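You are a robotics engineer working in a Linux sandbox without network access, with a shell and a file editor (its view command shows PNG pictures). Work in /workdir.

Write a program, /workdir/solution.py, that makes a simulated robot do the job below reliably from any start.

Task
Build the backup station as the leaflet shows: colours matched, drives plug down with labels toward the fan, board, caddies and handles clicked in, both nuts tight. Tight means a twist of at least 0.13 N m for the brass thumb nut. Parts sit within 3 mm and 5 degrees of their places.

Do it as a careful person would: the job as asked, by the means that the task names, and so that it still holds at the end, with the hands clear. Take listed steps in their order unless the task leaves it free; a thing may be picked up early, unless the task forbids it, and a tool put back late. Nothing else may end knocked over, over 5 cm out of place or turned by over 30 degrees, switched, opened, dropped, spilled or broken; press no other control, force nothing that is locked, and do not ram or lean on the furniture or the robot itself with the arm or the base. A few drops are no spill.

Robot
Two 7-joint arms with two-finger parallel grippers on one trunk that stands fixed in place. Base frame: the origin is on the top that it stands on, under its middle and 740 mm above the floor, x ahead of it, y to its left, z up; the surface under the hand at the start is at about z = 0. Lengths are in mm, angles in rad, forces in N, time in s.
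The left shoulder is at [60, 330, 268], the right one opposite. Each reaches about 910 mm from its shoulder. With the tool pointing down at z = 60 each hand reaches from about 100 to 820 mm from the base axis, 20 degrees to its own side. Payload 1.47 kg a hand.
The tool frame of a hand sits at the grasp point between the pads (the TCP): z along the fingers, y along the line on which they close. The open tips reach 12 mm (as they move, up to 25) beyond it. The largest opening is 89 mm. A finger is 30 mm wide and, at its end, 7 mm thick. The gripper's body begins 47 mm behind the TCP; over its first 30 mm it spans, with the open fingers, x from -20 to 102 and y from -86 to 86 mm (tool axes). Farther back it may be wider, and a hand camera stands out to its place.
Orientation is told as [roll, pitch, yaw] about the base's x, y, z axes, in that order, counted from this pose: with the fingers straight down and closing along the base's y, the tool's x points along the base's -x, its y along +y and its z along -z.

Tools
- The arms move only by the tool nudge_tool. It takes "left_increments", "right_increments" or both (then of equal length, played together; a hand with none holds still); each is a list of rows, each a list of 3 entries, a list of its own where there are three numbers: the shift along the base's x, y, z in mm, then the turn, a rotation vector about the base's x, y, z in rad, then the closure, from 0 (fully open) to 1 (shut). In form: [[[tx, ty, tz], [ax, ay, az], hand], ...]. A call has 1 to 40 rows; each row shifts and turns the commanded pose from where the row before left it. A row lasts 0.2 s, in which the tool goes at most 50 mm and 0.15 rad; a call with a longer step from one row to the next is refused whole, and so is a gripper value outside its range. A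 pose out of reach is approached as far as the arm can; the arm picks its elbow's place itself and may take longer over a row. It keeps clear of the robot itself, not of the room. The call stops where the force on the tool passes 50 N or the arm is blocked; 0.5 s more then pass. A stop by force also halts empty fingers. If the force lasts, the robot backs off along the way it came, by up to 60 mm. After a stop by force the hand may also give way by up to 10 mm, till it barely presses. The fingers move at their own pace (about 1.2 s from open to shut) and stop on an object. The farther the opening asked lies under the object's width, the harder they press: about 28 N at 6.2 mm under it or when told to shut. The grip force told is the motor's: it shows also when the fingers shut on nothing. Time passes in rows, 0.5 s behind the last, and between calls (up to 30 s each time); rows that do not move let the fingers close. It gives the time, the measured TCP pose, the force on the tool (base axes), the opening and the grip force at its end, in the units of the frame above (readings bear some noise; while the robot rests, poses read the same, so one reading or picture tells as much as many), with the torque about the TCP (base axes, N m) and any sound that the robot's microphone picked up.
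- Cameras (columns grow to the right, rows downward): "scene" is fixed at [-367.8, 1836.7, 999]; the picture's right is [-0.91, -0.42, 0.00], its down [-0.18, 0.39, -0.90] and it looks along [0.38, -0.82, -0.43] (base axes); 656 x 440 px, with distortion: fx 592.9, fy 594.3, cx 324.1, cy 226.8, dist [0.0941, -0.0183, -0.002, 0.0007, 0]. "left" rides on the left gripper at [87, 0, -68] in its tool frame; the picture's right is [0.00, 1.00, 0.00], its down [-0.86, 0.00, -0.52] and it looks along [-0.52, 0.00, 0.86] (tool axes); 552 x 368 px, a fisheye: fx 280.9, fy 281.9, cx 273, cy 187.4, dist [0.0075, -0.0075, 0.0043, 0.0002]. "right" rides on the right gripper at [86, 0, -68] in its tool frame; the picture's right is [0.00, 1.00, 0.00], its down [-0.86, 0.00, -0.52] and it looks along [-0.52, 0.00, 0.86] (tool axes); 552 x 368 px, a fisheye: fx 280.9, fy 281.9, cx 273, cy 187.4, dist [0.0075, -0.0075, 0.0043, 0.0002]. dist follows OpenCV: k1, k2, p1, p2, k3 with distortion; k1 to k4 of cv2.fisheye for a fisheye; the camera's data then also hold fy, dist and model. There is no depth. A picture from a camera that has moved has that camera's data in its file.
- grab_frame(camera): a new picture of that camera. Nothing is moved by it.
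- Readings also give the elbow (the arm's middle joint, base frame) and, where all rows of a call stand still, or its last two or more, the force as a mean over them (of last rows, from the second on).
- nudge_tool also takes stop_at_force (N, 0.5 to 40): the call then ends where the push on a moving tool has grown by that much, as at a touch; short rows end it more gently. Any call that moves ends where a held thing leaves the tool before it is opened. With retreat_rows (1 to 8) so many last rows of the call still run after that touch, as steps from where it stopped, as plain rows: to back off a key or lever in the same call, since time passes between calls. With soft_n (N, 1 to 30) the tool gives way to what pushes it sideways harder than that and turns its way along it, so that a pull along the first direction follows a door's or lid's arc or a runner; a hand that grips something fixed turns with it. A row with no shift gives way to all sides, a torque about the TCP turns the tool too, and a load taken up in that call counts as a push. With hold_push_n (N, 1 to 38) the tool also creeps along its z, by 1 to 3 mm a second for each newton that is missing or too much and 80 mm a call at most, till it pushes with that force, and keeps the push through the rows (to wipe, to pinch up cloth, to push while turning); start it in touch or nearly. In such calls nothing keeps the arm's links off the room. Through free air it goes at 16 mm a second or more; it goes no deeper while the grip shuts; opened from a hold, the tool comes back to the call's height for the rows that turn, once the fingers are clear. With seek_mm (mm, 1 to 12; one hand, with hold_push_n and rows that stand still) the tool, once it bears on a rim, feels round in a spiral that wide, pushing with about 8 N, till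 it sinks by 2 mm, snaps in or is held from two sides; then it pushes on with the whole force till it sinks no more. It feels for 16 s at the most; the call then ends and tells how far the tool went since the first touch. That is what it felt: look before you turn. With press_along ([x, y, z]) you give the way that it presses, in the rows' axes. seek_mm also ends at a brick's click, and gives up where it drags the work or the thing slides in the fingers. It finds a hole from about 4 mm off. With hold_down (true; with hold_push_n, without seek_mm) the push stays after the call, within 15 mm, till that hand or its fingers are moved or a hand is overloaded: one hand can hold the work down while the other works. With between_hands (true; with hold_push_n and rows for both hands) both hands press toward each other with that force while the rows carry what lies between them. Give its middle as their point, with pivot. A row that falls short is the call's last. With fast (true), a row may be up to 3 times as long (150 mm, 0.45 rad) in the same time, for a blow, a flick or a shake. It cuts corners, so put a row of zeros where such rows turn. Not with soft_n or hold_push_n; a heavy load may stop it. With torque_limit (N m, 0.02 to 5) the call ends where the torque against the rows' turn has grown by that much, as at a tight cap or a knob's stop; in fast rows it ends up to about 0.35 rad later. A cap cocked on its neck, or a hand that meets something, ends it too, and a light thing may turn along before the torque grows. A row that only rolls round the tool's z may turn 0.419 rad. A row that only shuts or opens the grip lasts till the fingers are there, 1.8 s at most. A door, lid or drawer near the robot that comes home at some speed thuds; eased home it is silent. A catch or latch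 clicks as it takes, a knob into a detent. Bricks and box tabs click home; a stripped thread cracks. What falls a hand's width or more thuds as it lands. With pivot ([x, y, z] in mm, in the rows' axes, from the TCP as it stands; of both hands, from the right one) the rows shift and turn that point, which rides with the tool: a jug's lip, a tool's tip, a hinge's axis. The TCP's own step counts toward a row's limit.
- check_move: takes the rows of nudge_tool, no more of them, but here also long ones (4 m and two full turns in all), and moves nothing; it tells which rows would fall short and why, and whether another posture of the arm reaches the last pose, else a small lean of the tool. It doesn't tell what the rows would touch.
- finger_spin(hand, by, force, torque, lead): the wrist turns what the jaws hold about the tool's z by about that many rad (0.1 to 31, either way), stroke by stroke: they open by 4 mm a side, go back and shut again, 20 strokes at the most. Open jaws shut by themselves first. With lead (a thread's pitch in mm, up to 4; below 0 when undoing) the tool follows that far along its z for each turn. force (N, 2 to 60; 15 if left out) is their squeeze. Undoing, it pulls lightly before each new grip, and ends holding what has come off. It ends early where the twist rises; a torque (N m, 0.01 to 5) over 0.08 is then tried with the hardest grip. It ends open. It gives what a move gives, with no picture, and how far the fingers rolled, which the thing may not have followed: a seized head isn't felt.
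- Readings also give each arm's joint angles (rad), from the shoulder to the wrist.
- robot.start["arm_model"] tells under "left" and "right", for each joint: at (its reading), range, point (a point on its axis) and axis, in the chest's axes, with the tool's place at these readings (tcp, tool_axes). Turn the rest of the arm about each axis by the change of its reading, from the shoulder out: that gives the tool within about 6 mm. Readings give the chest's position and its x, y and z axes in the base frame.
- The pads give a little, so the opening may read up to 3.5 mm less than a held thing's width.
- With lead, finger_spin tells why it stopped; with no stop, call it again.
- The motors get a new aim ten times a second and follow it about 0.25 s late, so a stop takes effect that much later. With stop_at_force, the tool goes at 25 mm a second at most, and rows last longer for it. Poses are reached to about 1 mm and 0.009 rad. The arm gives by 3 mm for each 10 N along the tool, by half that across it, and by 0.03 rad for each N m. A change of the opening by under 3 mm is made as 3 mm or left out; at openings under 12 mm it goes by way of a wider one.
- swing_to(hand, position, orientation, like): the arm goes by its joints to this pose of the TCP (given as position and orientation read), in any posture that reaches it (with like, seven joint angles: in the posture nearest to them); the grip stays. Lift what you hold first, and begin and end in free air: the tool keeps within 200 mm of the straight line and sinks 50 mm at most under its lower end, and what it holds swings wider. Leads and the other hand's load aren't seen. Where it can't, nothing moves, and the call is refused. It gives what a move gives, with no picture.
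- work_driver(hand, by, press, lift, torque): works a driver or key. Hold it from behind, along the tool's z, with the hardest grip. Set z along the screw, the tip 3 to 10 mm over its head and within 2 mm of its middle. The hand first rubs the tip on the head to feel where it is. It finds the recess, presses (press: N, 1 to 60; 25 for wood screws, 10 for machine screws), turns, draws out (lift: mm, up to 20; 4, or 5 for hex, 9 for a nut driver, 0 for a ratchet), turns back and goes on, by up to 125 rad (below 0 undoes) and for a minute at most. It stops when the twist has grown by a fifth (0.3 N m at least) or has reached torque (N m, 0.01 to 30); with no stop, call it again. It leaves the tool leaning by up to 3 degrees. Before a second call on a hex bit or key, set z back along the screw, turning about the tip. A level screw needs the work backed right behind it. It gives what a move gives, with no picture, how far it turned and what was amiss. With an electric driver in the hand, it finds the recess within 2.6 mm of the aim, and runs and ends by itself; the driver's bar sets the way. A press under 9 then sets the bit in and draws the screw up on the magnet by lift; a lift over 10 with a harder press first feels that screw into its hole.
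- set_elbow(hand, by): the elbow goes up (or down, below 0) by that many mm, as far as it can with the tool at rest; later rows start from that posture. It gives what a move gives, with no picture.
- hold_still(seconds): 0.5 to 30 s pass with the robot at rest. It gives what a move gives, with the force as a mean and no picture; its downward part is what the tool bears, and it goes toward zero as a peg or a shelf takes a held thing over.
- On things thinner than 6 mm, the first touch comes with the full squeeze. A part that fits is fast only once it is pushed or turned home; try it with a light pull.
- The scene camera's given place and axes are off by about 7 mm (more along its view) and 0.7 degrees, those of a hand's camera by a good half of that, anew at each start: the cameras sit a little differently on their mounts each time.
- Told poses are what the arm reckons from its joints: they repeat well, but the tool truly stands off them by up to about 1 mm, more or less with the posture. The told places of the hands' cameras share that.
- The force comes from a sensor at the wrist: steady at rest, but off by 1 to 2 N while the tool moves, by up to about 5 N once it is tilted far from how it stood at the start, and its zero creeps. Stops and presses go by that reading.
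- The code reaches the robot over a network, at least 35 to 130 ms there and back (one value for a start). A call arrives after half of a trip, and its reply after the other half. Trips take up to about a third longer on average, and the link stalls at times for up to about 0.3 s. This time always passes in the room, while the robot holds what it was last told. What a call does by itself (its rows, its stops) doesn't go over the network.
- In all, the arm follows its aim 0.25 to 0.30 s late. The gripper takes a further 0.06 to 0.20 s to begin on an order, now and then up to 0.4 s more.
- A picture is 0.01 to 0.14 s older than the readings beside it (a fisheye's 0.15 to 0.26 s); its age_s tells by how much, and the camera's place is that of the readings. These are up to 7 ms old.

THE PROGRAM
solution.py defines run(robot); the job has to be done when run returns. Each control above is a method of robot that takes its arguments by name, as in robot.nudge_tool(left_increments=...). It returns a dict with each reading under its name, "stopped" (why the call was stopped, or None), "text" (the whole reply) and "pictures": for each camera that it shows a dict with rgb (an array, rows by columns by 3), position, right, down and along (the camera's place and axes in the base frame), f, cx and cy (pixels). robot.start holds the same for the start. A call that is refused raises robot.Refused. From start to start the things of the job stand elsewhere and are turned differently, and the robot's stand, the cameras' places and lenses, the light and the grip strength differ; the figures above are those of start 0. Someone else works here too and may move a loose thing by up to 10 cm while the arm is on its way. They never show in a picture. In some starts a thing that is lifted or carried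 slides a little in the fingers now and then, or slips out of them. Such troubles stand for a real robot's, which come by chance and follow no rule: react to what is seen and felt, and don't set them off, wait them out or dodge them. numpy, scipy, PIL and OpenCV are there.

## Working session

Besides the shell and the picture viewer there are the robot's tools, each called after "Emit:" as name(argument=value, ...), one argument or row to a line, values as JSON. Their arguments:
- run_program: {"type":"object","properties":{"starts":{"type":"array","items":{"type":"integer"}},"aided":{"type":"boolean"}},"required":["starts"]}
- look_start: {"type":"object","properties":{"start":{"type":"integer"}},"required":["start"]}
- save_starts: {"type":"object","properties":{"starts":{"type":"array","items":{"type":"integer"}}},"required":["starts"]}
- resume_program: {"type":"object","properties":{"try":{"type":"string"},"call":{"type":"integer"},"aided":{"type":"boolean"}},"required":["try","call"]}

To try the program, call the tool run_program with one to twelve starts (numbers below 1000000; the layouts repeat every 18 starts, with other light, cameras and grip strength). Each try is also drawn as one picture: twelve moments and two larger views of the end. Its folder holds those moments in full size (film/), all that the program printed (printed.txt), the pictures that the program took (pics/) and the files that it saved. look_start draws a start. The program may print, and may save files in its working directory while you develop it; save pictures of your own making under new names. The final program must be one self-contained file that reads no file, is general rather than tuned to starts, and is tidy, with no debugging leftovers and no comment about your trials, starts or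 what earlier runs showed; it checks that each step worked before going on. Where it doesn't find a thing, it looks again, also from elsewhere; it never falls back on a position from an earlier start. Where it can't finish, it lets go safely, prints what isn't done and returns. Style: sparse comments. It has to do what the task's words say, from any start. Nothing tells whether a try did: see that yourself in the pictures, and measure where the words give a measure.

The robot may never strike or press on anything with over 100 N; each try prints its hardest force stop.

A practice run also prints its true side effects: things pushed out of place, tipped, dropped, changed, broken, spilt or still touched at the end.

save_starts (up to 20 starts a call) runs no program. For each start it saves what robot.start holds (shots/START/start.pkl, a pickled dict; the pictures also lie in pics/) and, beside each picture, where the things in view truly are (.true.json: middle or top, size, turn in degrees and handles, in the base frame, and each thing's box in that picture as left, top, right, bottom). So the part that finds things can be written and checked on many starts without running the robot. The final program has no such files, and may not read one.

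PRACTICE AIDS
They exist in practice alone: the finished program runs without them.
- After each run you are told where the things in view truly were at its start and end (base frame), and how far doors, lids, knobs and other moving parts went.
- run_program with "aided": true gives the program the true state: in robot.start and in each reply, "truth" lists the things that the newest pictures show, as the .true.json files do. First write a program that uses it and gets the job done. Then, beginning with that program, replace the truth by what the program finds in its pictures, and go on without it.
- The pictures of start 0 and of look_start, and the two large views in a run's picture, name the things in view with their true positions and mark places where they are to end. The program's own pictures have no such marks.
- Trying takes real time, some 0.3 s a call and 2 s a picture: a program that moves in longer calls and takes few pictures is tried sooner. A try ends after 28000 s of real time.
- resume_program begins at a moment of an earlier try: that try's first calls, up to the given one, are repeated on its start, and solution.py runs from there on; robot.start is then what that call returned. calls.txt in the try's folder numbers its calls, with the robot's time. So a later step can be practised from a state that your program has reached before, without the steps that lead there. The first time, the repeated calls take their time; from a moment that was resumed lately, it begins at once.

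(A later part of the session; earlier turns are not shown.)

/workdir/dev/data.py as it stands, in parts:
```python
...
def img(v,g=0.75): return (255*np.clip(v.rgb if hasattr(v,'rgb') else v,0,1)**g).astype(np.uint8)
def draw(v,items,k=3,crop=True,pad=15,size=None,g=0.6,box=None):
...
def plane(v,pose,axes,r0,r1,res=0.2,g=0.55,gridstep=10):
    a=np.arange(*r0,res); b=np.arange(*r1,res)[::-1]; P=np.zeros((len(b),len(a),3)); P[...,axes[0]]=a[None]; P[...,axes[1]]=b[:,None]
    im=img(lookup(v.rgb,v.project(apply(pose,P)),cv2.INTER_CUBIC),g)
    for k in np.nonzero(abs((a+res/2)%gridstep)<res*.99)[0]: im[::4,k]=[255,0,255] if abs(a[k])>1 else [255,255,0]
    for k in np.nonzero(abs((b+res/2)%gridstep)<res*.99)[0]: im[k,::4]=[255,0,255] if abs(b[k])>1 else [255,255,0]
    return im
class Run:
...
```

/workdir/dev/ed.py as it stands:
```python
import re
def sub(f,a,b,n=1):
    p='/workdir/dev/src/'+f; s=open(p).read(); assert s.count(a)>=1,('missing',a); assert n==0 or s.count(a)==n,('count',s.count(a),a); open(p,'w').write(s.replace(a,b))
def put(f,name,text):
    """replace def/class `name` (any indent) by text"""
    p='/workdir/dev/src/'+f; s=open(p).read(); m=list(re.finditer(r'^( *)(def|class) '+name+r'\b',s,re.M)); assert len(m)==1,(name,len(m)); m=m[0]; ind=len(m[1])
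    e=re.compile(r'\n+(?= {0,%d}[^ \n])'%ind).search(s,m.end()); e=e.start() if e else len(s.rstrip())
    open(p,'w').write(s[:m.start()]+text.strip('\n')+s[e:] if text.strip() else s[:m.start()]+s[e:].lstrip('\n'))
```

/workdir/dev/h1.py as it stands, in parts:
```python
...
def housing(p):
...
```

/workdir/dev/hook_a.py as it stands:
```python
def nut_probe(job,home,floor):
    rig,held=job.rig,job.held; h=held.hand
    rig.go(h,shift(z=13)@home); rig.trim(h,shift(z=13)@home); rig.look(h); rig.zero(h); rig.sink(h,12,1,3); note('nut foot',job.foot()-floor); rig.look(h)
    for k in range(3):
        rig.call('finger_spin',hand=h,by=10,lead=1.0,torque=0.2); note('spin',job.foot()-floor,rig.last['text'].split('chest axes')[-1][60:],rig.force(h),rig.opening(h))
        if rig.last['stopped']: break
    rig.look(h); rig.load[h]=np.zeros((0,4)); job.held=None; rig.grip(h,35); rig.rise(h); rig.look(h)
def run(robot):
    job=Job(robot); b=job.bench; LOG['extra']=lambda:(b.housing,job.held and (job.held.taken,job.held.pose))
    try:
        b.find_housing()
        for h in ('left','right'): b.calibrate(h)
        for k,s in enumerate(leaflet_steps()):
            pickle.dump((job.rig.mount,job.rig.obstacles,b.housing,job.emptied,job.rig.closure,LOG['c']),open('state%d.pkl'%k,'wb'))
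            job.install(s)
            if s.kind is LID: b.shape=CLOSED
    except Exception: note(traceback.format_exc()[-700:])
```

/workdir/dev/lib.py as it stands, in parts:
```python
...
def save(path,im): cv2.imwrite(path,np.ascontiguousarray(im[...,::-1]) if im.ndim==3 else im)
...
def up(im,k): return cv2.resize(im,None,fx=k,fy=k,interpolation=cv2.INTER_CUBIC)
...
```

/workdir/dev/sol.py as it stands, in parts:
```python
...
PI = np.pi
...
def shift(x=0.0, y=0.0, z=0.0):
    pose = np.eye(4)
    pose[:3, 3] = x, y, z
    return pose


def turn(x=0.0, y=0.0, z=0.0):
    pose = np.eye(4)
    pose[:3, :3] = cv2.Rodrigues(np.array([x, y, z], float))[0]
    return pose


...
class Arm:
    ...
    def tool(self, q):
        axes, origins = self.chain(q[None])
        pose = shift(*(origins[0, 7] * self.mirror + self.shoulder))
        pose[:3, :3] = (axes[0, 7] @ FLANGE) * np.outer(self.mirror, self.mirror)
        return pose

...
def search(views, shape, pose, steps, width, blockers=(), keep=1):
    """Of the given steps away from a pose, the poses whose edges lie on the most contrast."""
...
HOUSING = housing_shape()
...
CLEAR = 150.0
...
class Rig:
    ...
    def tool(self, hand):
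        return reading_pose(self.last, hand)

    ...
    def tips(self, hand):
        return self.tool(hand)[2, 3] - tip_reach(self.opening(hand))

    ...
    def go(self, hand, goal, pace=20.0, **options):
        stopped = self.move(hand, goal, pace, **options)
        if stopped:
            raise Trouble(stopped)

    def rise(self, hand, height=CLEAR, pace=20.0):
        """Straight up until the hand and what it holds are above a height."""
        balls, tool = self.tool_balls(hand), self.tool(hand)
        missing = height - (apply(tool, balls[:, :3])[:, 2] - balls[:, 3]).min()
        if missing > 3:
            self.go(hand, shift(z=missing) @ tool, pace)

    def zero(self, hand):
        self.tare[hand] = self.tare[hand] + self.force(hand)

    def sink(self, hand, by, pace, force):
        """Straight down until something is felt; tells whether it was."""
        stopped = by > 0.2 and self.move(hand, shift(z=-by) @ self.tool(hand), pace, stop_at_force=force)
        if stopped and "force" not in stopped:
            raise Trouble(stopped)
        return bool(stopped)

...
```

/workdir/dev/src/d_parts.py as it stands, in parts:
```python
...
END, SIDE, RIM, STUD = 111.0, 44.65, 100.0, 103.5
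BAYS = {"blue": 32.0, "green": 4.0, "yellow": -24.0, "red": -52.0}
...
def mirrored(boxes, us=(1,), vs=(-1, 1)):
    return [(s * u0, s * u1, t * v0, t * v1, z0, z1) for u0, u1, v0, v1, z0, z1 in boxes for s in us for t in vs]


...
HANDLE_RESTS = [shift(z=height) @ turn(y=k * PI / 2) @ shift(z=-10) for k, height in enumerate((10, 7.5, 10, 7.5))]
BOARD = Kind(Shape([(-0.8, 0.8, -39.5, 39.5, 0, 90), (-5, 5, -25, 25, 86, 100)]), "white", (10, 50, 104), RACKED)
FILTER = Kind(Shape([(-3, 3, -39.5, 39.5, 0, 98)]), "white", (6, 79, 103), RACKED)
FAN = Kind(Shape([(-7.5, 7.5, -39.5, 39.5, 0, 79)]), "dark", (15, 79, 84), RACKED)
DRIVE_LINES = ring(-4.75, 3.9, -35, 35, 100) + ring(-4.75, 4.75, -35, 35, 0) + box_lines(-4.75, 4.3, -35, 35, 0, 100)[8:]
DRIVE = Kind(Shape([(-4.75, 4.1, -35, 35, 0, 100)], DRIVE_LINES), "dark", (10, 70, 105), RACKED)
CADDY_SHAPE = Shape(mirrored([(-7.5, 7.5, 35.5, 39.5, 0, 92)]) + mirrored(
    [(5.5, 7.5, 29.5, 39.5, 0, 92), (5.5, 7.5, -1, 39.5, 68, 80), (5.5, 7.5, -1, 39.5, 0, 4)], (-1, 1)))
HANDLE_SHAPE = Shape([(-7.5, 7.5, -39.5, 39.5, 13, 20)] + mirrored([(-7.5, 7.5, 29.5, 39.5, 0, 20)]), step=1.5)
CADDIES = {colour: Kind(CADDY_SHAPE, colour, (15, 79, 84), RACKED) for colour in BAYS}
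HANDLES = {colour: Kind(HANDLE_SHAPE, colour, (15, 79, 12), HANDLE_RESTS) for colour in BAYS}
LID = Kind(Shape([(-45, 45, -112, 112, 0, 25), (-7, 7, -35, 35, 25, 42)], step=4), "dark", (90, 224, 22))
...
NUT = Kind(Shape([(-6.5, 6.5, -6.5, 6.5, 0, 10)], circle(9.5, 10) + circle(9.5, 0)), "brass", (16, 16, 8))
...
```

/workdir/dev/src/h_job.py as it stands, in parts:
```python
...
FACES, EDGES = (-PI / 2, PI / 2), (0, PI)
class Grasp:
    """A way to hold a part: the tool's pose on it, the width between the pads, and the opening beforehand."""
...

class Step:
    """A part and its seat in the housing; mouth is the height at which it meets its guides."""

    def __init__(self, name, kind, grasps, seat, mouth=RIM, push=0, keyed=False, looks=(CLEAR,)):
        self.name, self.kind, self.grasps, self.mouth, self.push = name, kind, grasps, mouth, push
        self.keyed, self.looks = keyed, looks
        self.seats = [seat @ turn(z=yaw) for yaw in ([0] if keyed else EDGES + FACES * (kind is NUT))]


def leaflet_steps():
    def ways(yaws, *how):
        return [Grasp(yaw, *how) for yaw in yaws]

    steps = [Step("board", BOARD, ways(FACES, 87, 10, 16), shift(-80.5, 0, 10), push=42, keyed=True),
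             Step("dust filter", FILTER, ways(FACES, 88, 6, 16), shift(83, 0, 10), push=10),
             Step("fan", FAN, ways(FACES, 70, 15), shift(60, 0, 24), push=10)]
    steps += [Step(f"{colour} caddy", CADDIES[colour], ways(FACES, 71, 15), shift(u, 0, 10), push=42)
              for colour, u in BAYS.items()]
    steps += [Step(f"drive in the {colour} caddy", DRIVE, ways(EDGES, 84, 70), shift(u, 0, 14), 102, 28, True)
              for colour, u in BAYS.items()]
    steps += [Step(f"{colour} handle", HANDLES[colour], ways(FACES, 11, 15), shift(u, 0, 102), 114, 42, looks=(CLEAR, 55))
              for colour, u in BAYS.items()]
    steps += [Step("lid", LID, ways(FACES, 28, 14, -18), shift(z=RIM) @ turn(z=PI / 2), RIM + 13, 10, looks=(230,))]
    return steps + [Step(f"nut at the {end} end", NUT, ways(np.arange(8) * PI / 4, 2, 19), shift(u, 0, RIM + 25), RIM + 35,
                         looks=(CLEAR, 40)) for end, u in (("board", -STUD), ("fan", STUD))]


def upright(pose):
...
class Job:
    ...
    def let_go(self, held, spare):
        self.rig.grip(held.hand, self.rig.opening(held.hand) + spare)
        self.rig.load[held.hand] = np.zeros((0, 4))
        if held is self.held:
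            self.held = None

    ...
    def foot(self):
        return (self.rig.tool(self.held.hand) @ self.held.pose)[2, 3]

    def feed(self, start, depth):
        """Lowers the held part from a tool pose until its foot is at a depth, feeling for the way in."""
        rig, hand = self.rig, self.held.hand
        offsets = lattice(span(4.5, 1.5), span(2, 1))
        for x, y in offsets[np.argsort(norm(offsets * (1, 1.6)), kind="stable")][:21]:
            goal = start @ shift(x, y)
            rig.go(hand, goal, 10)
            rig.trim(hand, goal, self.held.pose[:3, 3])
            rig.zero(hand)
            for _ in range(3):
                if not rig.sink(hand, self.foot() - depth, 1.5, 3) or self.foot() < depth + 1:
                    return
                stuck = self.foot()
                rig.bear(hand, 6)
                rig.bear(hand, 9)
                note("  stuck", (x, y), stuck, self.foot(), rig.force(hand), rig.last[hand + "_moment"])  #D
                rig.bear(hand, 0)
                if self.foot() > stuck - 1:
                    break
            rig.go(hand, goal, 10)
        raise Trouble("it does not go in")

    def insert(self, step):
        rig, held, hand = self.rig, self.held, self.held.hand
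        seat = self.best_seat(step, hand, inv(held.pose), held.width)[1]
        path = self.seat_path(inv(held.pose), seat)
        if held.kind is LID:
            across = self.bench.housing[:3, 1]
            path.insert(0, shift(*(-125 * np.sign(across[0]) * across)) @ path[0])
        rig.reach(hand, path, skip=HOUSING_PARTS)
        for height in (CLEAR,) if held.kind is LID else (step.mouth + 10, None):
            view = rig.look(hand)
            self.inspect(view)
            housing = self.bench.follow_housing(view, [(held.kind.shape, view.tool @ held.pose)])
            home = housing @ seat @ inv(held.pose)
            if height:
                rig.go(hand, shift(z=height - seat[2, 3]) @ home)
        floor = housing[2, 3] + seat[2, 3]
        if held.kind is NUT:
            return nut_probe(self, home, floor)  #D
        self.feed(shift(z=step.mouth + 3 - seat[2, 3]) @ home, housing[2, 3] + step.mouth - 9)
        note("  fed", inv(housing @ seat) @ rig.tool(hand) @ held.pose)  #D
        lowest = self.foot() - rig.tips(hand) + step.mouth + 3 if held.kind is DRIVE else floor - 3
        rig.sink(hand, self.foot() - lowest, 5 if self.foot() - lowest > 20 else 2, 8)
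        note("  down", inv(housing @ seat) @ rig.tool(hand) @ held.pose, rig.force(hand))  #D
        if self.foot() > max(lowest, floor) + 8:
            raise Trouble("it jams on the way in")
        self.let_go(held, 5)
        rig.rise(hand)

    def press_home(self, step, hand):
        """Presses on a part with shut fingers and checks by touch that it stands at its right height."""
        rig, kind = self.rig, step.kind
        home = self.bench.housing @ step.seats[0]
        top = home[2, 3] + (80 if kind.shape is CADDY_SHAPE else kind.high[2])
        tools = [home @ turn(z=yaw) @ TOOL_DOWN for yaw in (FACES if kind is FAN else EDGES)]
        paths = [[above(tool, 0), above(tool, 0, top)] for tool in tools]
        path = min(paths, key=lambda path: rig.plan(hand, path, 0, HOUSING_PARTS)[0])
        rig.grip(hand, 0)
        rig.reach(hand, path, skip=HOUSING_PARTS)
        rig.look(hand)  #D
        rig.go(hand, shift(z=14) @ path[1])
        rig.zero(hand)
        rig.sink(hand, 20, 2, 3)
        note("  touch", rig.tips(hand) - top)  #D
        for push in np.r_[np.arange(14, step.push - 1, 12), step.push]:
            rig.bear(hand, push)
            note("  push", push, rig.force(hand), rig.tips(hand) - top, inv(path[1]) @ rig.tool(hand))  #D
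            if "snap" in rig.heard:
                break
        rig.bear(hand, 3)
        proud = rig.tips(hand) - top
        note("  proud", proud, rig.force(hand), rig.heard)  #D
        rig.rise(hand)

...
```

View /workdir/start0/pics/000_left.png

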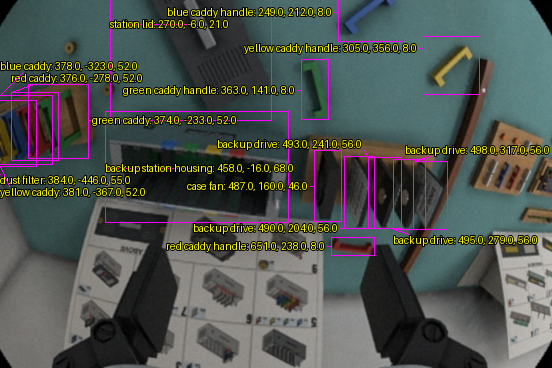

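```bash
cd /workdir/dev; cat > e.py <<'EOF'
from ed import *
sub('d_parts.py','[(-0.8, 0.8, -39.5, 39.5, 0, 90), (-5, 5, -25, 25, 86, 100)]','[(-0.8, 0.8, -39.3, 39.3, 0, 89.5), (-5, 5, -24, 24, 86, 99.5)]')
sub('d_parts.py','[(-3, 3, -39.5, 39.5, 0, 98)]','[(-3, 3, -39.2, 39.2, 0, 98)]')
sub('d_parts.py','[(-7.5, 7.5, -39.5, 39.5, 0, 79)]','[(-7.5, 7.5, -39.2, 39.2, 0, 79)]')
sub('d_parts.py','''mirrored([(-7.5, 7.5, 35.5, 39.5, 0, 92)]) + mirrored(
    [(5.5, 7.5, 29.5, 39.5, 0, 92), (5.5, 7.5, -1, 39.5, 68, 80), (5.5, 7.5, -1, 39.5, 0, 4)], (-1, 1)))''','''mirrored([(-7.5, 7.5, 36, 39.5, 0, 91.5)]) + mirrored(
    [(5.6, 7.5, 30, 39.5, 0, 91.5), (5.6, 7.5, -1, 39.5, 65, 79.5), (5.6, 7.5, -1, 39.5, 0, 4)], (-1, 1)))''')
put('h_job.py','Step','''
class Step:
    """A part and its seat in the housing.

    mouth is the height at which it meets its guides; below the height lowest, the fingers would wedge."""

    def __init__(self, name, kind, grasps, seat, lowest, push, mouth=RIM, keyed=False, clicks=False, looks=(CLEAR,)):
        self.name, self.kind, self.grasps, self.lowest, self.push = name, kind, grasps, lowest, push
        self.mouth, self.keyed, self.clicks, self.looks = mouth, keyed, clicks, looks
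        self.seats = [seat @ turn(z=yaw) for yaw in ([0] if keyed else EDGES + FACES * (kind is NUT))]
''')
put('h_job.py','leaflet_steps','''
def leaflet_steps():
    def ways(yaws, *how):
        return [Grasp(yaw, *how) for yaw in yaws]

    steps = [Step("board", BOARD, ways(FACES, 88, 10, 16), shift(-80.5, 0, 10), 101.5, 42, keyed=True, clicks=True),
             Step("dust filter", FILTER, ways(FACES, 88, 6, 16), shift(83, 0, 10), 101.5, 10),
             Step("fan", FAN, ways(FACES, 70, 15), shift(60, 0, 24.5), 102, 10)]
    steps += [Step(f"{colour} caddy", CADDIES[colour], ways(FACES, 71, 15), shift(u, 0, 10),
                   97 if colour == "blue" else 85, 42, clicks=True) for colour, u in BAYS.items()]
    steps += [Step(f"drive in the {colour} caddy", DRIVE, ways(EDGES, 86, 70), shift(u, 0, 14), 104.5, 28, 102, keyed=True)
              for colour, u in BAYS.items()]
    steps += [Step(f"{colour} handle", HANDLES[colour], ways(FACES, 12, 15), shift(u, 0, 102), 116, 42, 114, clicks=True,
                   looks=(CLEAR, 55)) for colour, u in BAYS.items()]
    steps += [Step("lid", LID, ways(FACES, 28, 14, -18), shift(z=RIM) @ turn(z=PI / 2), RIM, 10, RIM + 13, looks=(230,))]
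    return steps + [Step(f"nut at the {end} end", NUT, ways(np.arange(8) * PI / 4, 2, 19), shift(u, 0, RIM + 25), RIM, 0,
                         RIM + 35, looks=(CLEAR, 40)) for end, u in (("board", -STUD), ("fan", STUD))]
''')
sub('h_job.py','''        lowest = self.foot() - rig.tips(hand) + step.mouth + 3 if held.kind is DRIVE else floor - 3
''','''        lowest = max(self.foot() - rig.tips(hand) + step.lowest, floor - 3)
''')
sub('h_job.py','''        self.let_go(held, 5)
        rig.rise(hand)
''','''        self.let_go(held, 4)
        rig.go(hand, shift(z=25) @ rig.tool(hand), 4, stop_at_force=3)
        rig.rise(hand)
''')
sub('h_job.py','''        rig.go(hand, shift(z=14) @ path[1])
        rig.zero(hand)
        rig.sink(hand, 20, 2, 3)
''','''        rig.zero(hand)
        if not rig.sink(hand, rig.tips(hand) - top - 6, 5, 3):
            rig.sink(hand, 12, 1.5, 3)
''')
sub('h_job.py','(80 if kind.shape','(79.5 if kind.shape')
EOF
./py e.py; ./mk hook_log.py hook_a.py; ./lg ../runs/011_start1 | head -40 | cut -c1-150
```

```text
c26 p7 housing 0.82 <476.9 3.9 -1.0|3 -1 -1584>
c38 p11 calibrate left 4 0.78 <0.5 -0.7 -0.3|0 -1 0>
c51 p15 calibrate right 4 0.84 <0.9 -0.2 0.0|-0 -0 -1>
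c51 p15 == board
c51 p15 candidates [[0.66 [389.9 -375.9]] [0.25 [-117.3 386.8]] [0.25 [-111.8 410.7]] [0.24 [-107.3 226.8]]]
c57 p17 front [-0.03 0.24]
c61 p18 close right 0.52 [0.21 0.0] <389.1 -376.0 5.9|1 0 -1627>
c67 p18 taken 10.4 <0.1 0.0 -0.7|-0 -2 -0>
c72 p19 in hand 0.52 <0.8 -0.1 -0.0|1 0 -1> 0.01
c72 p19 housing 0.83 <-0.1 -0.5 -0.1|0 -0 -0>
c75 p20 in hand 0.54 <0.7 0.0 0.2|2 2 -2> -0.01
c75 p20 housing 0.79 <-0.1 -0.1 -0.3|1 -0 1>
c79 p20 stuck [0.0 0.0] 100.5 100.6 [0.5 -0.2 9.8] [0.12 0.17 -0.02]
c88 p20 stuck [-1.5 0.0] 100.4 100.6 [0.1 -0.2 9.7] [0.05 0.19 -0.01]
c96 p20 stuck [1.5 0.0] 90.9 79.9 [2.5 0.9 0.2] [0.09 -0.29 0.01]
c97 p20 fed <1.6 2.5 71.0|2 0 1>
c98 p20 down <1.6 0.8 4.7|0 -2 1> [-2.7 -0.0 1.8]
c106 p21 touch 2.75
c107 p21 push 14 [-0.6 -0.9 12.8] 2.55 <-0.5 0.2 -2.5|16 -10 6>
c108 p21 ! nudge_tool {'heard': 'snap'}
c108 p21 push 26 [-1.6 -1.6 25.0] 1.35 <0.4 -0.0 -1.3|23 -19 6>
c109 p21 proud 1.45 [1.5 1.4 3.1] snap
c110 p21 == dust filter
c110 p21 candidates [[0.59 [388.3 -411.6]] [0.38 [389.5 -374.1]] [0.25 [441.2 542.6]] [0.22 [-135.4 206.6]]]
c115 p22 close right 0.94 [0.91 0.0] <387.5 -411.7 5.9|1 -1 1519>
c121 p22 taken 5.9 <0.5 0.0 0.4|0 2 0>
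c126 p23 in hand 0.74 <-0.2 -0.2 -0.0|-6 1 4> -0.0
c126 p23 housing 0.88 <0.1 -0.2 -0.3|0 0 2>
c129 p24 in hand 0.8 <-0.2 0.0 -0.0|-4 1 0> -0.0
c129 p24 housing 0.87 <-0.0 -0.5 -0.1|0 0 -1>
c132 p24 fed <-1.2 -0.4 81.0|-1 -0 -3>
c133 p24 down <-0.9 -0.7 1.4|-1 -0 -3> [-0.3 -1.7 6.4]
c141 p25 touch 1.45
c142 p25 push 10 [1.2 0.5 8.2] 1.35 <0.1 -0.0 -1.3|7 -5 5>
c143 p25 proud 1.35 [0.1 -0.3 4.6] 
c144 p25 == fan
c144 p25 candidates [[0.44 [480.5 167.1]] [0.35 [487.2 321.9]] [0.31 [462.9 721.7]] [0.26 [485.6 266.2]]]
c148 p26 close left 0.67 [1.0 0.03] <479.9 167.8 6.0|0 -0 1500>
c154 p26 taken 15.1 <0.3 0.0 0.1|0 2 0>
c161 p27 in hand 0.63 <-0.2 -0.1 0.4|4 -0 1> -0.02
```

Emit:
run_program(
  starts=[19,20,27],
)

```text
start 19: the program ran to its end; ended at 472 s after 326 calls; force stops 0; side effects: wn caddy red is still touched; picture: runs/012_start19/film.png
truly, at the start (base frame, mm): backup station housing middle [476.0, 3.0, 68.0], turned -91.0 degrees; backup drive middle [491.0, 325.0, 56.0], turned -94.0 degrees; backup drive middle [489.0, 287.0, 56.0], turned 86.0 degrees; backup drive middle [486.0, 249.0, 56.0], turned 86.0 degrees; backup drive middle [483.0, 211.0, 56.0], turned -94.0 degrees; case fan middle [480.0, 167.0, 46.0], turned -94.0 degrees; dust filter middle [388.0, -412.0, 55.0], turned -93.0 degrees; station lid middle [297.0, 10.0, 21.0], turned -92.0 degrees; red caddy middle [396.0, -243.0, 52.0], turned -93.0 degrees; red caddy handle middle [369.0, 267.0, 10.0], turned -76.0 degrees; yellow caddy middle [392.0, -333.0, 52.0], turned -93.0 degrees; yellow caddy handle middle [258.0, 356.0, 8.0], turned -89.0 degrees; green caddy middle [398.0, -199.0, 52.0], turned -93.0 degrees; green caddy handle middle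 [337.0, 171.0, 10.0], turned -124.0 degrees; blue caddy middle [394.0, -288.0, 52.0], turned -93.0 degrees; blue caddy handle middle [204.0, 239.0, 8.0], turned 160.0 degrees
truly, at the end (base frame, mm): backup station housing middle [475.0, 3.0, 68.0], turned -90.0 degrees; backup drive middle [491.0, 325.0, 56.0], turned -94.0 degrees; backup drive middle [489.0, 287.0, 56.0], turned 86.0 degrees; backup drive middle [486.0, 249.0, 56.0], turned 86.0 degrees; backup drive middle [483.0, 211.0, 56.0], turned -94.0 degrees; case fan middle [475.0, -58.0, 64.0], turned -90.0 degrees; dust filter middle [474.0, -81.0, 59.0], turned -90.0 degrees; station lid middle [297.0, 10.0, 21.0], turned -92.0 degrees; red caddy middle [475.0, 55.0, 81.0], turned -90.0 degrees; red caddy handle middle [369.0, 267.0, 10.0], turned -76.0 degrees; yellow caddy middle [475.0, 27.0, 56.0], turned -90.0 degrees; yellow caddy handle middle [258.0, 356.0, 8.0], turned -89.0 degrees; green caddy middle [475.0, -1.0, 56.0], turned -90.0 degrees; green caddy handle middle [337.0, 171.0, 10.0], turned -124.0 degrees; blue caddy middle [475.0, -29.0, 56.0], turned -90.0 degrees; blue caddy handle middle [204.0, 239.0, 8.0], turned 160.0 degrees

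start 20: the program ran to its end; ended at 315 s after 258 calls; force stops 0; side effects: wn board is still touched; picture: runs/012_start20/film.png
truly, at the start (base frame, mm): backup station housing middle [418.0, -93.0, 68.0], turned -106.0 degrees; backup drive middle [519.0, 235.0, 56.0], turned -99.0 degrees; backup drive middle [513.0, 197.0, 56.0], turned 81.0 degrees; backup drive middle [507.0, 160.0, 56.0], turned 81.0 degrees; backup drive middle [502.0, 122.0, 56.0], turned -99.0 degrees; case fan middle [495.0, 79.0, 46.0], turned -99.0 degrees; dust filter middle [356.0, -470.0, 55.0], turned -99.0 degrees; station lid middle [177.0, -114.0, 21.0], turned -146.0 degrees; red caddy middle [382.0, -303.0, 52.0], turned -99.0 degrees; red caddy handle middle [225.0, 40.0, 8.0], turned 107.0 degrees; yellow caddy middle [368.0, -392.0, 52.0], turned -99.0 degrees; yellow caddy handle middle [359.0, 283.0, 10.0], turned -97.0 degrees; green caddy middle [389.0, -259.0, 52.0], turned -99.0 degrees; green caddy handle middle [297.0, 140.0, 8.0], turned -7.0 degrees; blue caddy middle [375.0, -348.0, 52.0], turned -99.0 degrees; blue caddy handle middle [371.0, 72.0, 8.0], turned 163.0 degrees
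truly, at the end (base frame, mm): backup station housing middle [418.0, -93.0, 68.0], turned -106.0 degrees; backup drive middle [519.0, 235.0, 56.0], turned -99.0 degrees; backup drive middle [513.0, 197.0, 56.0], turned 81.0 degrees; backup drive middle [507.0, 160.0, 56.0], turned 81.0 degrees; backup drive middle [502.0, 122.0, 56.0], turned -99.0 degrees; case fan middle [495.0, 79.0, 46.0], turned -99.0 degrees; dust filter middle [356.0, -470.0, 55.0], turned -99.0 degrees; station lid middle [177.0, -114.0, 21.0], turned -146.0 degrees; red caddy middle [382.0, -303.0, 52.0], turned -99.0 degrees; red caddy handle middle [225.0, 40.0, 8.0], turned 107.0 degrees; yellow caddy middle [368.0, -392.0, 52.0], turned -99.0 degrees; yellow caddy handle middle [359.0, 283.0, 10.0], turned -97.0 degrees; green caddy middle [389.0, -259.0, 52.0], turned -99.0 degrees; green caddy handle middle [297.0, 140.0, 8.0], turned -7.0 degrees; blue caddy middle [375.0, -348.0, 52.0], turned -99.0 degrees; blue caddy handle middle [371.0, 72.0, 8.0], turned 163.0 degrees

start 27: the program ran to its end; ended at 908 s after 639 calls; force stops 0; side effects: none; picture: runs/012_start27/film.png
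truly, at the start (base frame, mm): backup station housing middle [473.0, -23.0, 68.0], turned 99.0 degrees; backup drive middle [522.0, 310.0, 56.0], turned -88.0 degrees; backup drive middle [523.0, 272.0, 56.0], turned 92.0 degrees; backup drive middle [525.0, 234.0, 56.0], turned 92.0 degrees; backup drive middle [526.0, 196.0, 56.0], turned -88.0 degrees; case fan middle [528.0, 153.0, 46.0], turned -88.0 degrees; dust filter middle [439.0, -401.0, 55.0], turned -72.0 degrees; station lid middle [214.0, -42.0, 21.0], turned -104.0 degrees; red caddy middle [388.0, -240.0, 52.0], turned -72.0 degrees; red caddy handle middle [261.0, 226.0, 8.0], turned 65.0 degrees; yellow caddy middle [415.0, -326.0, 52.0], turned -72.0 degrees; yellow caddy handle middle [325.0, 150.0, 8.0], turned 106.0 degrees; green caddy middle [374.0, -197.0, 52.0], turned -72.0 degrees; green caddy handle middle [174.0, 315.0, 8.0], turned 139.0 degrees; blue caddy middle [402.0, -283.0, 52.0], turned -72.0 degrees; blue caddy handle middle [367.0, 252.0, 8.0], turned 104.0 degrees
truly, at the end (base frame, mm): backup station housing middle [473.0, -24.0, 68.0], turned 99.0 degrees; backup drive middle [471.0, -19.0, 64.0], turned 99.0 degrees; backup drive middle [480.0, -74.0, 64.0], turned 99.0 degrees; backup drive middle [476.0, -47.0, 64.0], turned 99.0 degrees; case fan middle [463.0, 37.0, 64.0], turned -81.0 degrees; dust filter middle [459.0, 59.0, 59.0], turned -81.0 degrees; station lid middle [214.0, -42.0, 21.0], turned -104.0 degrees; red caddy middle [481.0, -75.0, 56.0], turned -81.0 degrees; red caddy handle middle [261.0, 226.0, 8.0], turned 65.0 degrees; yellow caddy middle [476.0, -47.0, 56.0], turned -81.0 degrees; yellow caddy handle middle [325.0, 150.0, 8.0],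 turned 106.0 degrees; green caddy middle [472.0, -20.0, 56.0], turned -81.0 degrees; green caddy handle middle [174.0, 315.0, 8.0], turned 139.0 degrees; blue caddy middle [468.0, 8.0, 56.0], turned -81.0 degrees; blue caddy handle middle [468.0, 8.0, 112.0], turned 99.0 degrees; controller board middle [485.0, -101.0, 60.0], turned 99.0 degrees
```

```bash
cd /workdir/dev; for s in 19 20 27; do echo "#### $s"; ./lg ../runs/012_start$s | grep -v -E 'candidates|push|housing 0|in hand|taken' | cut -c1-130 | tail -${N:-32}; tail -4 ../runs/012_start$s/log.txt | cut -c1-200; done
```

```text
#### 19
c173 p31 down <-0.4 -0.4 6.6|3 -1 2> [-0.3 -0.2 0.2]
c182 p32 touch -0.46
c184 p32 proud -0.46 [-0.5 -0.38 3.03] 
c185 p32 == blue caddy
c189 p33 close right 0.74 [1.49 0.01] <393.0 -288.6 5.9|-1 -0 1528>
c208 p35 stuck [0.0 0.0] 96.8 87.4 [1.6 1.7 0.6] [0.1 -0.15 -0.06]
c209 p35 fed <-0.2 1.5 77.6|-4 2 -2>
c210 p35 down <-0.2 1.3 16.4|-2 2 -2> [0.6 2.2 0.8]
c219 p36 touch 1.74
c221 p36 ! nudge_tool {'heard': 'snap'}
c222 p36 proud 0.64 [-0.28 0.06 6.0] snap
c223 p36 == green caddy
c229 p37 close left 0.74 [1.86 0.0] <397.4 -198.4 6.0|0 -2 1525>
c247 p39 stuck [0.0 0.0] 96.9 87.4 [1.7 -2.3 1.5] [-0.12 -0.11 -0.05]
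c248 p39 fed <0.8 1.7 78.0|-1 -2 2>
c249 p39 down <0.7 1.7 4.6|3 -2 2> [0.2 -0.3 0.2]
c258 p40 touch 2.04
c260 p40 ! nudge_tool {'heard': 'snap'}
c261 p40 proud 0.64 [1.66 0.36 4.0] snap
c262 p40 == yellow caddy
c266 p41 close right 0.58 [1.81 0.02] <390.8 -333.4 5.9|-1 -0 1537>
c286 p43 fed <0.5 -0.4 81.0|-2 1 -6>
c287 p43 down <0.6 -0.5 5.7|-2 1 -6> [-0.2 -0.2 -0.2]
c296 p44 touch 1.84
c298 p44 ! nudge_tool {'heard': 'snap'}
c299 p44 proud 0.74 [1.73 0.25 5.29] snap
c300 p44 == red caddy
c306 p45 close left 0.72 [1.59 0.01] <395.8 -243.3 6.0|-0 -1 1524>
c324 p47 stuck [0.0 0.0] 95.8 88.0 [2.5 -0.2 1.0] [-0.02 -0.15 0.05]
c325 p47 fed <1.2 1.4 79.0|4 3 -1>
c326 p47 down <0.1 0.8 25.2|2 3 -2> [-0.1 -0.8 -0.2]
c326 p47 Traceback (most recent call last):
  File "solution.py", line 1317, in insert
    raise Trouble("it jams on the way in")
<run_path>.Trouble: it jams on the way in

#### 20
c42 p13 calibrate left 4 0.79 <1.7 -1.2 -0.1|0 0 2>
c55 p17 calibrate right 4 0.76 <0.4 0.2 -0.0|-0 0 -3>
c55 p17 == board
c61 p19 front [-0.03 0.31]
c65 p20 close right 0.59 [0.28 0.0] <360.9 -434.9 5.6|1 -0 -1730>
c86 p22 stuck [0.0 0.0] 101.2 101.2 [0.0 -0.9 9.4] [-0.06 0.24 0.01]
c92 p22 stuck [-1.5 0.0] 100.8 100.9 [-0.1 -0.4 9.3] [0.01 0.14 0.0]
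c101 p22 stuck [1.5 0.0] 101.0 101.2 [0.7 -0.1 7.9] [0.0 0.21 -0.01]
c110 p22 stuck [0.0 -1.0] 100.6 100.6 [0.5 0.0 9.6] [0.01 0.26 0.01]
c116 p22 stuck [0.0 1.0] 100.8 100.8 [0.1 -0.3 9.7] [0.0 0.22 0.01]
c125 p22 stuck [-1.5 -1.0] 101.0 101.1 [0.6 -0.9 9.4] [-0.1 0.2 0.01]
c134 p22 stuck [-1.5 1.0] 100.6 100.6 [-0.1 0.5 7.7] [0.05 0.25 -0.01]
c143 p22 stuck [1.5 -1.0] 100.4 100.7 [0.1 -0.9 9.6] [0.01 0.21 0.01]
c152 p22 stuck [1.5 1.0] 100.8 100.7 [0.2 -0.9 9.0] [-0.01 0.22 0.01]
c161 p22 stuck [-3.0 0.0] 101.2 101.0 [0.2 -0.7 9.3] [-0.06 0.19 0.01]
c170 p22 stuck [3.0 0.0] 100.2 100.1 [0.6 -0.4 9.2] [0.06 0.26 0.0]
c179 p22 stuck [0.0 -2.0] 100.6 100.6 [0.7 -0.6 9.4] [-0.04 0.22 0.01]
c186 p22 stuck [0.0 2.0] 100.4 100.3 [-0.1 -0.1 8.9] [-0.05 0.26 0.0]
c195 p22 stuck [-3.0 -1.0] 100.8 100.8 [0.1 -0.7 7.6] [0.0 0.21 0.0]
c204 p22 stuck [-3.0 1.0] 100.8 100.8 [0.4 -0.5 8.9] [-0.03 0.21 0.02]
c213 p22 stuck [3.0 -1.0] 100.1 100.1 [0.1 -0.2 9.4] [0.05 0.23 0.01]
c222 p22 stuck [3.0 1.0] 100.2 100.1 [0.0 0.2 7.8] [0.09 0.26 0.0]
c231 p22 stuck [-1.5 -2.0] 100.5 100.7 [-0.2 0.1 9.8] [0.06 0.27 0.0]
c238 p22 stuck [-1.5 2.0] 100.7 100.8 [-0.1 -1.0 9.9] [-0.1 0.23 0.03]
c247 p22 stuck [1.5 -2.0] 100.0 100.2 [0.6 -0.4 9.0] [0.04 0.17 0.0]
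c256 p22 stuck [1.5 2.0] 100.5 100.1 [-0.1 -0.5 9.8] [-0.03 0.33 0.02]
c258 p22 Traceback (most recent call last):
  File "solution.py", line 1291, in feed
    raise Trouble("it does not go in")
<run_path>.Trouble: it does not go in

#### 27
c466 p83 close left 0.59 [1.56 0.02] <523.6 272.9 5.5|-0 0 1617>
c481 p85 fed <0.2 -0.0 79.0|-1 -5 -2>
c482 p85 down <1.0 -0.5 4.7|-1 -6 3> [-0.8 2.7 0.6]
c491 p86 touch -0.26
c495 p86 proud -0.36 [0.46 -0.62 3.94] 
c496 p86 == drive in the yellow caddy
c502 p88 front [0.11 0.29]
c506 p89 close left 0.7 [0.7 0.0] <525.5 196.3 5.5|1 -0 -1536>
c524 p91 fed <-0.3 0.6 79.4|-0 3 1>
c525 p91 down <0.5 0.7 4.9|-0 2 -1> [-0.6 0.3 0.9]
c534 p92 touch -0.46
c538 p92 proud -0.46 [1.4 -0.73 3.62] 
c539 p92 == drive in the red caddy
c545 p94 front [0.49 0.14]
c549 p95 close left 0.57 [1.61 0.01] <524.9 235.0 5.4|-1 1 1614>
c570 p97 stuck [0.0 0.0] 99.6 89.9 [2.6 -1.6 -0.1] [-0.15 -0.32 0.07]
c571 p97 fed <1.6 0.9 76.2|1 -2 0>
c572 p97 down <1.6 0.5 4.1|4 -4 -3> [0.4 -0.5 0.2]
c581 p98 touch -0.36
c585 p98 proud -0.36 [1.82 -1.46 4.45] 
c586 p98 == blue handle
c590 p99 close left 0.59 [2.2 0.0] <370.5 241.3 7.4|-1389 1082 1389>
c593 p100 close left 0.46 [0.83 0.01] <369.8 240.7 7.5|-1382 1087 1382>
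c602 p101 offered 0.82 <0.2 -2.7 -4.8|6 -23 8>
c605 p102 offered 0.81 <0.1 -0.2 -0.7|11 -16 6>
c619 p104 fed <-0.1 -0.1 2.2|-1 2 -1>
c619 p104 down <-0.1 -0.1 2.2|-1 2 -1> [0.0 0.0 -0.1]
c628 p105 touch 1.84
c630 p105 ! nudge_tool {'heard': 'snap'}
c631 p105 proud 0.74 [1.29 1.82 4.02] snap
c632 p105 == green handle
c636 p105 rig.reach(hand, [above(pose @ grasp.pose, grasp.opening, step.looks[0]), pose @ grasp.pose], skip=["table"])
  File "solution.py", line 747, in call
    raise Trouble(f"{name} was refused: {refusal}") from None
<run_path>.Trouble: swing_to was refused: it found no way there; nothing moved
```

```bash
cd /workdir/dev; ./lg ../runs/012_start20 | sed -n 1,14p | cut -c1-150; cat > t.py <<'EOF'
from data import *
R=Run('012_start20'); ims=[]
for k in (21,22):
    v=R[k]; H,(tk,hp)=v.extra
    ims.append(draw(v,[(BOARD.shape,v.tool@hp),(HOUSING,H,[(BOARD.shape,v.tool@hp)])],k=3,box=(170,30,380,300)))
save(np.hstack(ims),'/tmp/a.png')
EOF
./py t.py; sed -n '325,327p' ../runs/012_start19/calls.txt | cut -c1-300; tail -5 ../runs/012_start27/calls.txt | cut -c1-400; grep -n "def save" -A3 lib.py
```

```text
c30 p9 housing 0.63 <420.2 -91.7 -0.1|-0 -0 -1860>
c42 p13 calibrate left 4 0.79 <1.7 -1.2 -0.1|0 0 2>
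c55 p17 calibrate right 4 0.76 <0.4 0.2 -0.0|-0 0 -3>
c55 p17 == board
c55 p17 candidates [[0.53 [360.8 -434.3]] [0.35 [-117.1 758.2]] [0.2 [340.4 -469.4]]]
c61 p19 front [-0.03 0.31]
c65 p20 close right 0.59 [0.28 0.0] <360.9 -434.9 5.6|1 -0 -1730>
c71 p20 taken 10.0 <0.4 0.0 -0.1|-0 1 -0>
c76 p21 in hand 0.59 <1.9 0.0 0.1|7 -0 3> -0.06
c76 p21 housing 0.79 <-0.9 -0.1 -0.1|0 0 1>
c79 p22 in hand 0.58 <1.8 0.1 0.1|8 1 3> -0.05
c79 p22 housing 0.78 <0.2 -0.2 -0.1|-0 0 -0>
c86 p22 stuck [0.0 0.0] 101.2 101.2 [0.0 -0.9 9.4] [-0.06 0.24 0.01]
c92 p22 stuck [-1.5 0.0] 100.8 100.9 [-0.1 -0.4 9.3] [0.01 0.14 0.0]
325 468.6 s nudge_tool
326 471.9 s nudge_tool
632 900.0 s nudge_tool
633 903.0 s nudge_tool
634 905.0 s nudge_tool
635 907.0 s swing_to
636 908.1 s swing_to
48:def save(path,im): cv2.imwrite(path,np.ascontiguousarray(im[...,::-1]) if im.ndim==3 else im)
49-def grid(ims,n):
50-    h=max(i.shape[0] for i in ims); w=max(i.shape[1] for i in ims)
51-    ims=[np.pad(i,((0,h-i.shape[0]),(0,w-i.shape[1]),(0,0))) for i in ims]Traceback (most recent call last):
  File "/workdir/dev/t.py", line 6, in <module>
    save(np.hstack(ims),'/tmp/a.png')
    ~~~~^^^^^^^^^^^^^^^^^^^^^^^^^^^^^
  File "/workdir/dev/lib.py", line 48, in save
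    def save(path,im): cv2.imwrite(path,np.ascontiguousarray(im[...,::-1]) if im.ndim==3 else im)
                                                                              ^^^^^^^
AttributeError: 'str' object has no attribute 'ndim'
```

```bash
cd /workdir/dev; sed -i "s|save(np.hstack(ims),'/tmp/a.png')|save('/tmp/a.png',np.hstack(ims))|" t.py; ./py t.py
```

```text
(no output)
```

View /tmp/a.png

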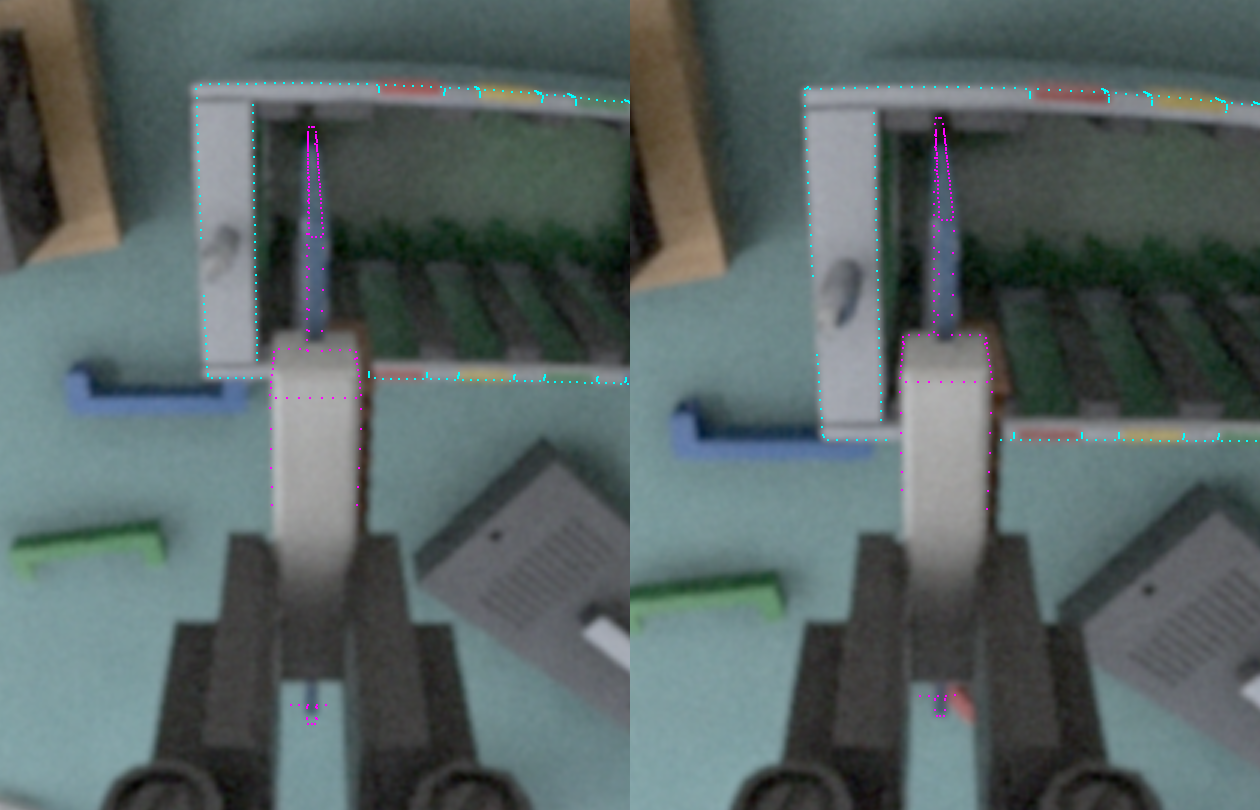

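```bash
cd /workdir/dev; for s in 19 27; do ./lg ../runs/012_start$s | sed -n '4,/== fan/p' | grep -v -E 'cand|push|housing' | cut -c1-110; done; cat > t.py <<'EOF'
from data import *
R=Run('012_start20'); ims=[]
P=shift(360.9,-434.9,5.6)@turn(z=-1.73)
for k in (18,19):
    v=R[k]; ims.append(plane(v,P,(1,2),(-55,55),(0,110),res=0.25))
v=R[22]; H,(tk,hp)=v.extra
im=up(img(v,0.45)[25:85,255:295],7); ims.append(im)
v=R[21]; im=up(img(v,0.45)[25:85,255:295],7); ims.append(im)
h=max(i.shape[0] for i in ims)
save('/tmp/a.png',np.hstack([np.pad(i,((0,h-i.shape[0]),(0,0),(0,0))) for i in ims]))
EOF
./py t.py; ls ../runs/012_start20/film
```

```text
c51 p15 == board
c57 p17 front [-0.04 0.28]
c61 p18 close right 0.57 [0.18 0.0] <389.1 -376.3 5.7|-0 0 -1621>
c64 p18 taken 10.0 <0.0 0.0 0.2|0 7 -0>
c69 p19 in hand 0.45 <-0.1 -0.1 0.4|1 -3 0> -0.03
c72 p20 in hand 0.45 <-0.0 -0.1 0.3|-5 2 -1> -0.02
c79 p20 stuck [0.0 0.0] 97.6 97.6 [-1.6 -0.6 8.9] [-0.04 0.04 -0.01]
c88 p20 stuck [-1.5 0.0] 98.0 86.4 [2.3 0.6 0.1] [0.06 -0.21 -0.02]
c89 p20 fed <3.3 -1.8 75.8|-8 -5 1>
c90 p20 down <2.7 -3.1 8.1|-11 -5 5> [0.1 3.6 -1.4]
c99 p21 touch 1.94
c101 p21 ! nudge_tool {'heard': 'snap'}
c102 p21 proud 0.84 [1.31 1.11 3.84] snap
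c103 p21 == dust filter
c107 p22 close right 0.98 [2.05 0.0] <387.3 -412.2 5.9|-1 0 1526>
c113 p22 taken 6.0 <0.2 0.0 -0.0|0 4 0>
c118 p23 in hand 0.95 <0.1 -0.3 0.3|-6 1 -1> -0.02
c121 p24 in hand 0.93 <0.1 -0.2 0.1|-5 1 -1> -0.01
c123 p24 fed <-0.3 -0.2 82.0|-1 -2 3>
c124 p24 down <-0.1 -0.1 3.8|-1 -4 3> [-0.5 0.4 1.5]
c133 p25 touch 0.14
c135 p25 proud 0.14 [-0.38 0.05 2.73] 
c136 p25 == fan
c49 p15 == board
c55 p17 front [0.01 0.35]
c59 p18 close right 0.62 [0.19 0.0] <428.0 -366.6 5.5|0 0 -1270>
c62 p18 taken 10.1 <0.0 0.0 0.7|-0 -2 0>
c67 p19 in hand 0.65 <-0.2 -0.2 0.1|9 2 0> 0.09
c70 p20 in hand 0.61 <-0.2 0.3 0.1|12 2 0> -0.01
c73 p20 fed <0.0 -0.0 80.6|-0 1 -3>
c74 p20 down <0.5 0.2 3.0|-0 -0 -1> [-0.3 3.0 0.9]
c84 p21 touch 2.24
c86 p21 ! nudge_tool {'heard': 'snap'}
c87 p21 proud 0.74 [1.26 0.42 2.39] snap
c88 p21 == dust filter
c92 p22 close right 1.0 [1.81 0.0] <438.8 -400.8 5.9|-0 -0 1872>
c98 p22 taken 5.9 <-0.3 0.0 -0.2|0 -1 0>
c103 p23 in hand 1.0 <-0.0 -0.1 0.0|1 -0 5> -0.03
c106 p24 in hand 1.0 <-0.1 -0.0 0.1|1 -0 3> -0.03
c111 p24 fed <0.1 0.1 81.3|6 2 -0>
c112 p24 down <0.3 0.3 4.5|4 -0 -0> [-0.5 -0.3 2.3]
c121 p25 touch 0.34
c123 p25 proud 0.34 [-0.27 -0.05 3.03] 
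c124 p25 == fan
00_0s.png
01_17s.png
02_50s.png
03_74s.png
04_93s.png
05_110s.png
06_137s.png
07_163s.png
08_192s.png
09_226s.png
10_280s.png
11_315s.png
```

View /tmp/a.png

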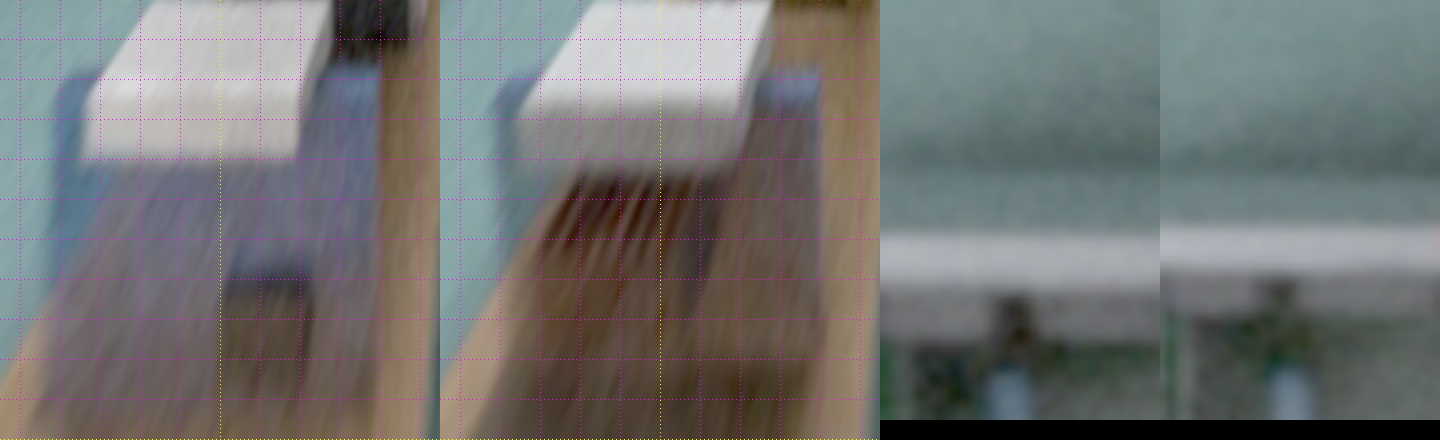

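```bash
cd /workdir/dev
cat >> data.py <<'EOF'
import re
def inhand(run):
    """(step name, [view numbers]) of in-hand looks"""
    out=[]
    for l in open(glob.glob(f'/workdir/runs/{run}')[0]+'/log.txt'):
        if ' == ' in l: out.append((l.split('== ')[1].strip(),[]))
        if ' in hand ' in l: out[-1][1].append(int(re.search(r' p(\d+) ',l)[1]))
    return [o for o in out if o[1]]
STEPS={s.name:s for s in leaflet_steps()}
def hcat(ims):
    h=max(i.shape[0] for i in ims); return np.hstack([np.pad(i,((0,h-i.shape[0]),(0,2),(0,0))) for i in ims])
EOF
cat > t.py <<'EOF'
from data import *
ims=[]
for run,names in (('012_start27',['board','dust filter','fan','blue caddy','blue handle']),('012_start19',['board','fan','red caddy'])):
    R=Run(run)
    for n,ks in inhand(run):
        if n in names:
            v=R[ks[-1]]; H,(tk,hp)=v.extra
            ims.append(draw(v,[(STEPS[n].kind.shape,v.tool@hp)],k=3,box=(245,45,305,290)))
save('/tmp/a.png',hcat(ims))
EOF
./py t.py
```

```text
(no output)
```

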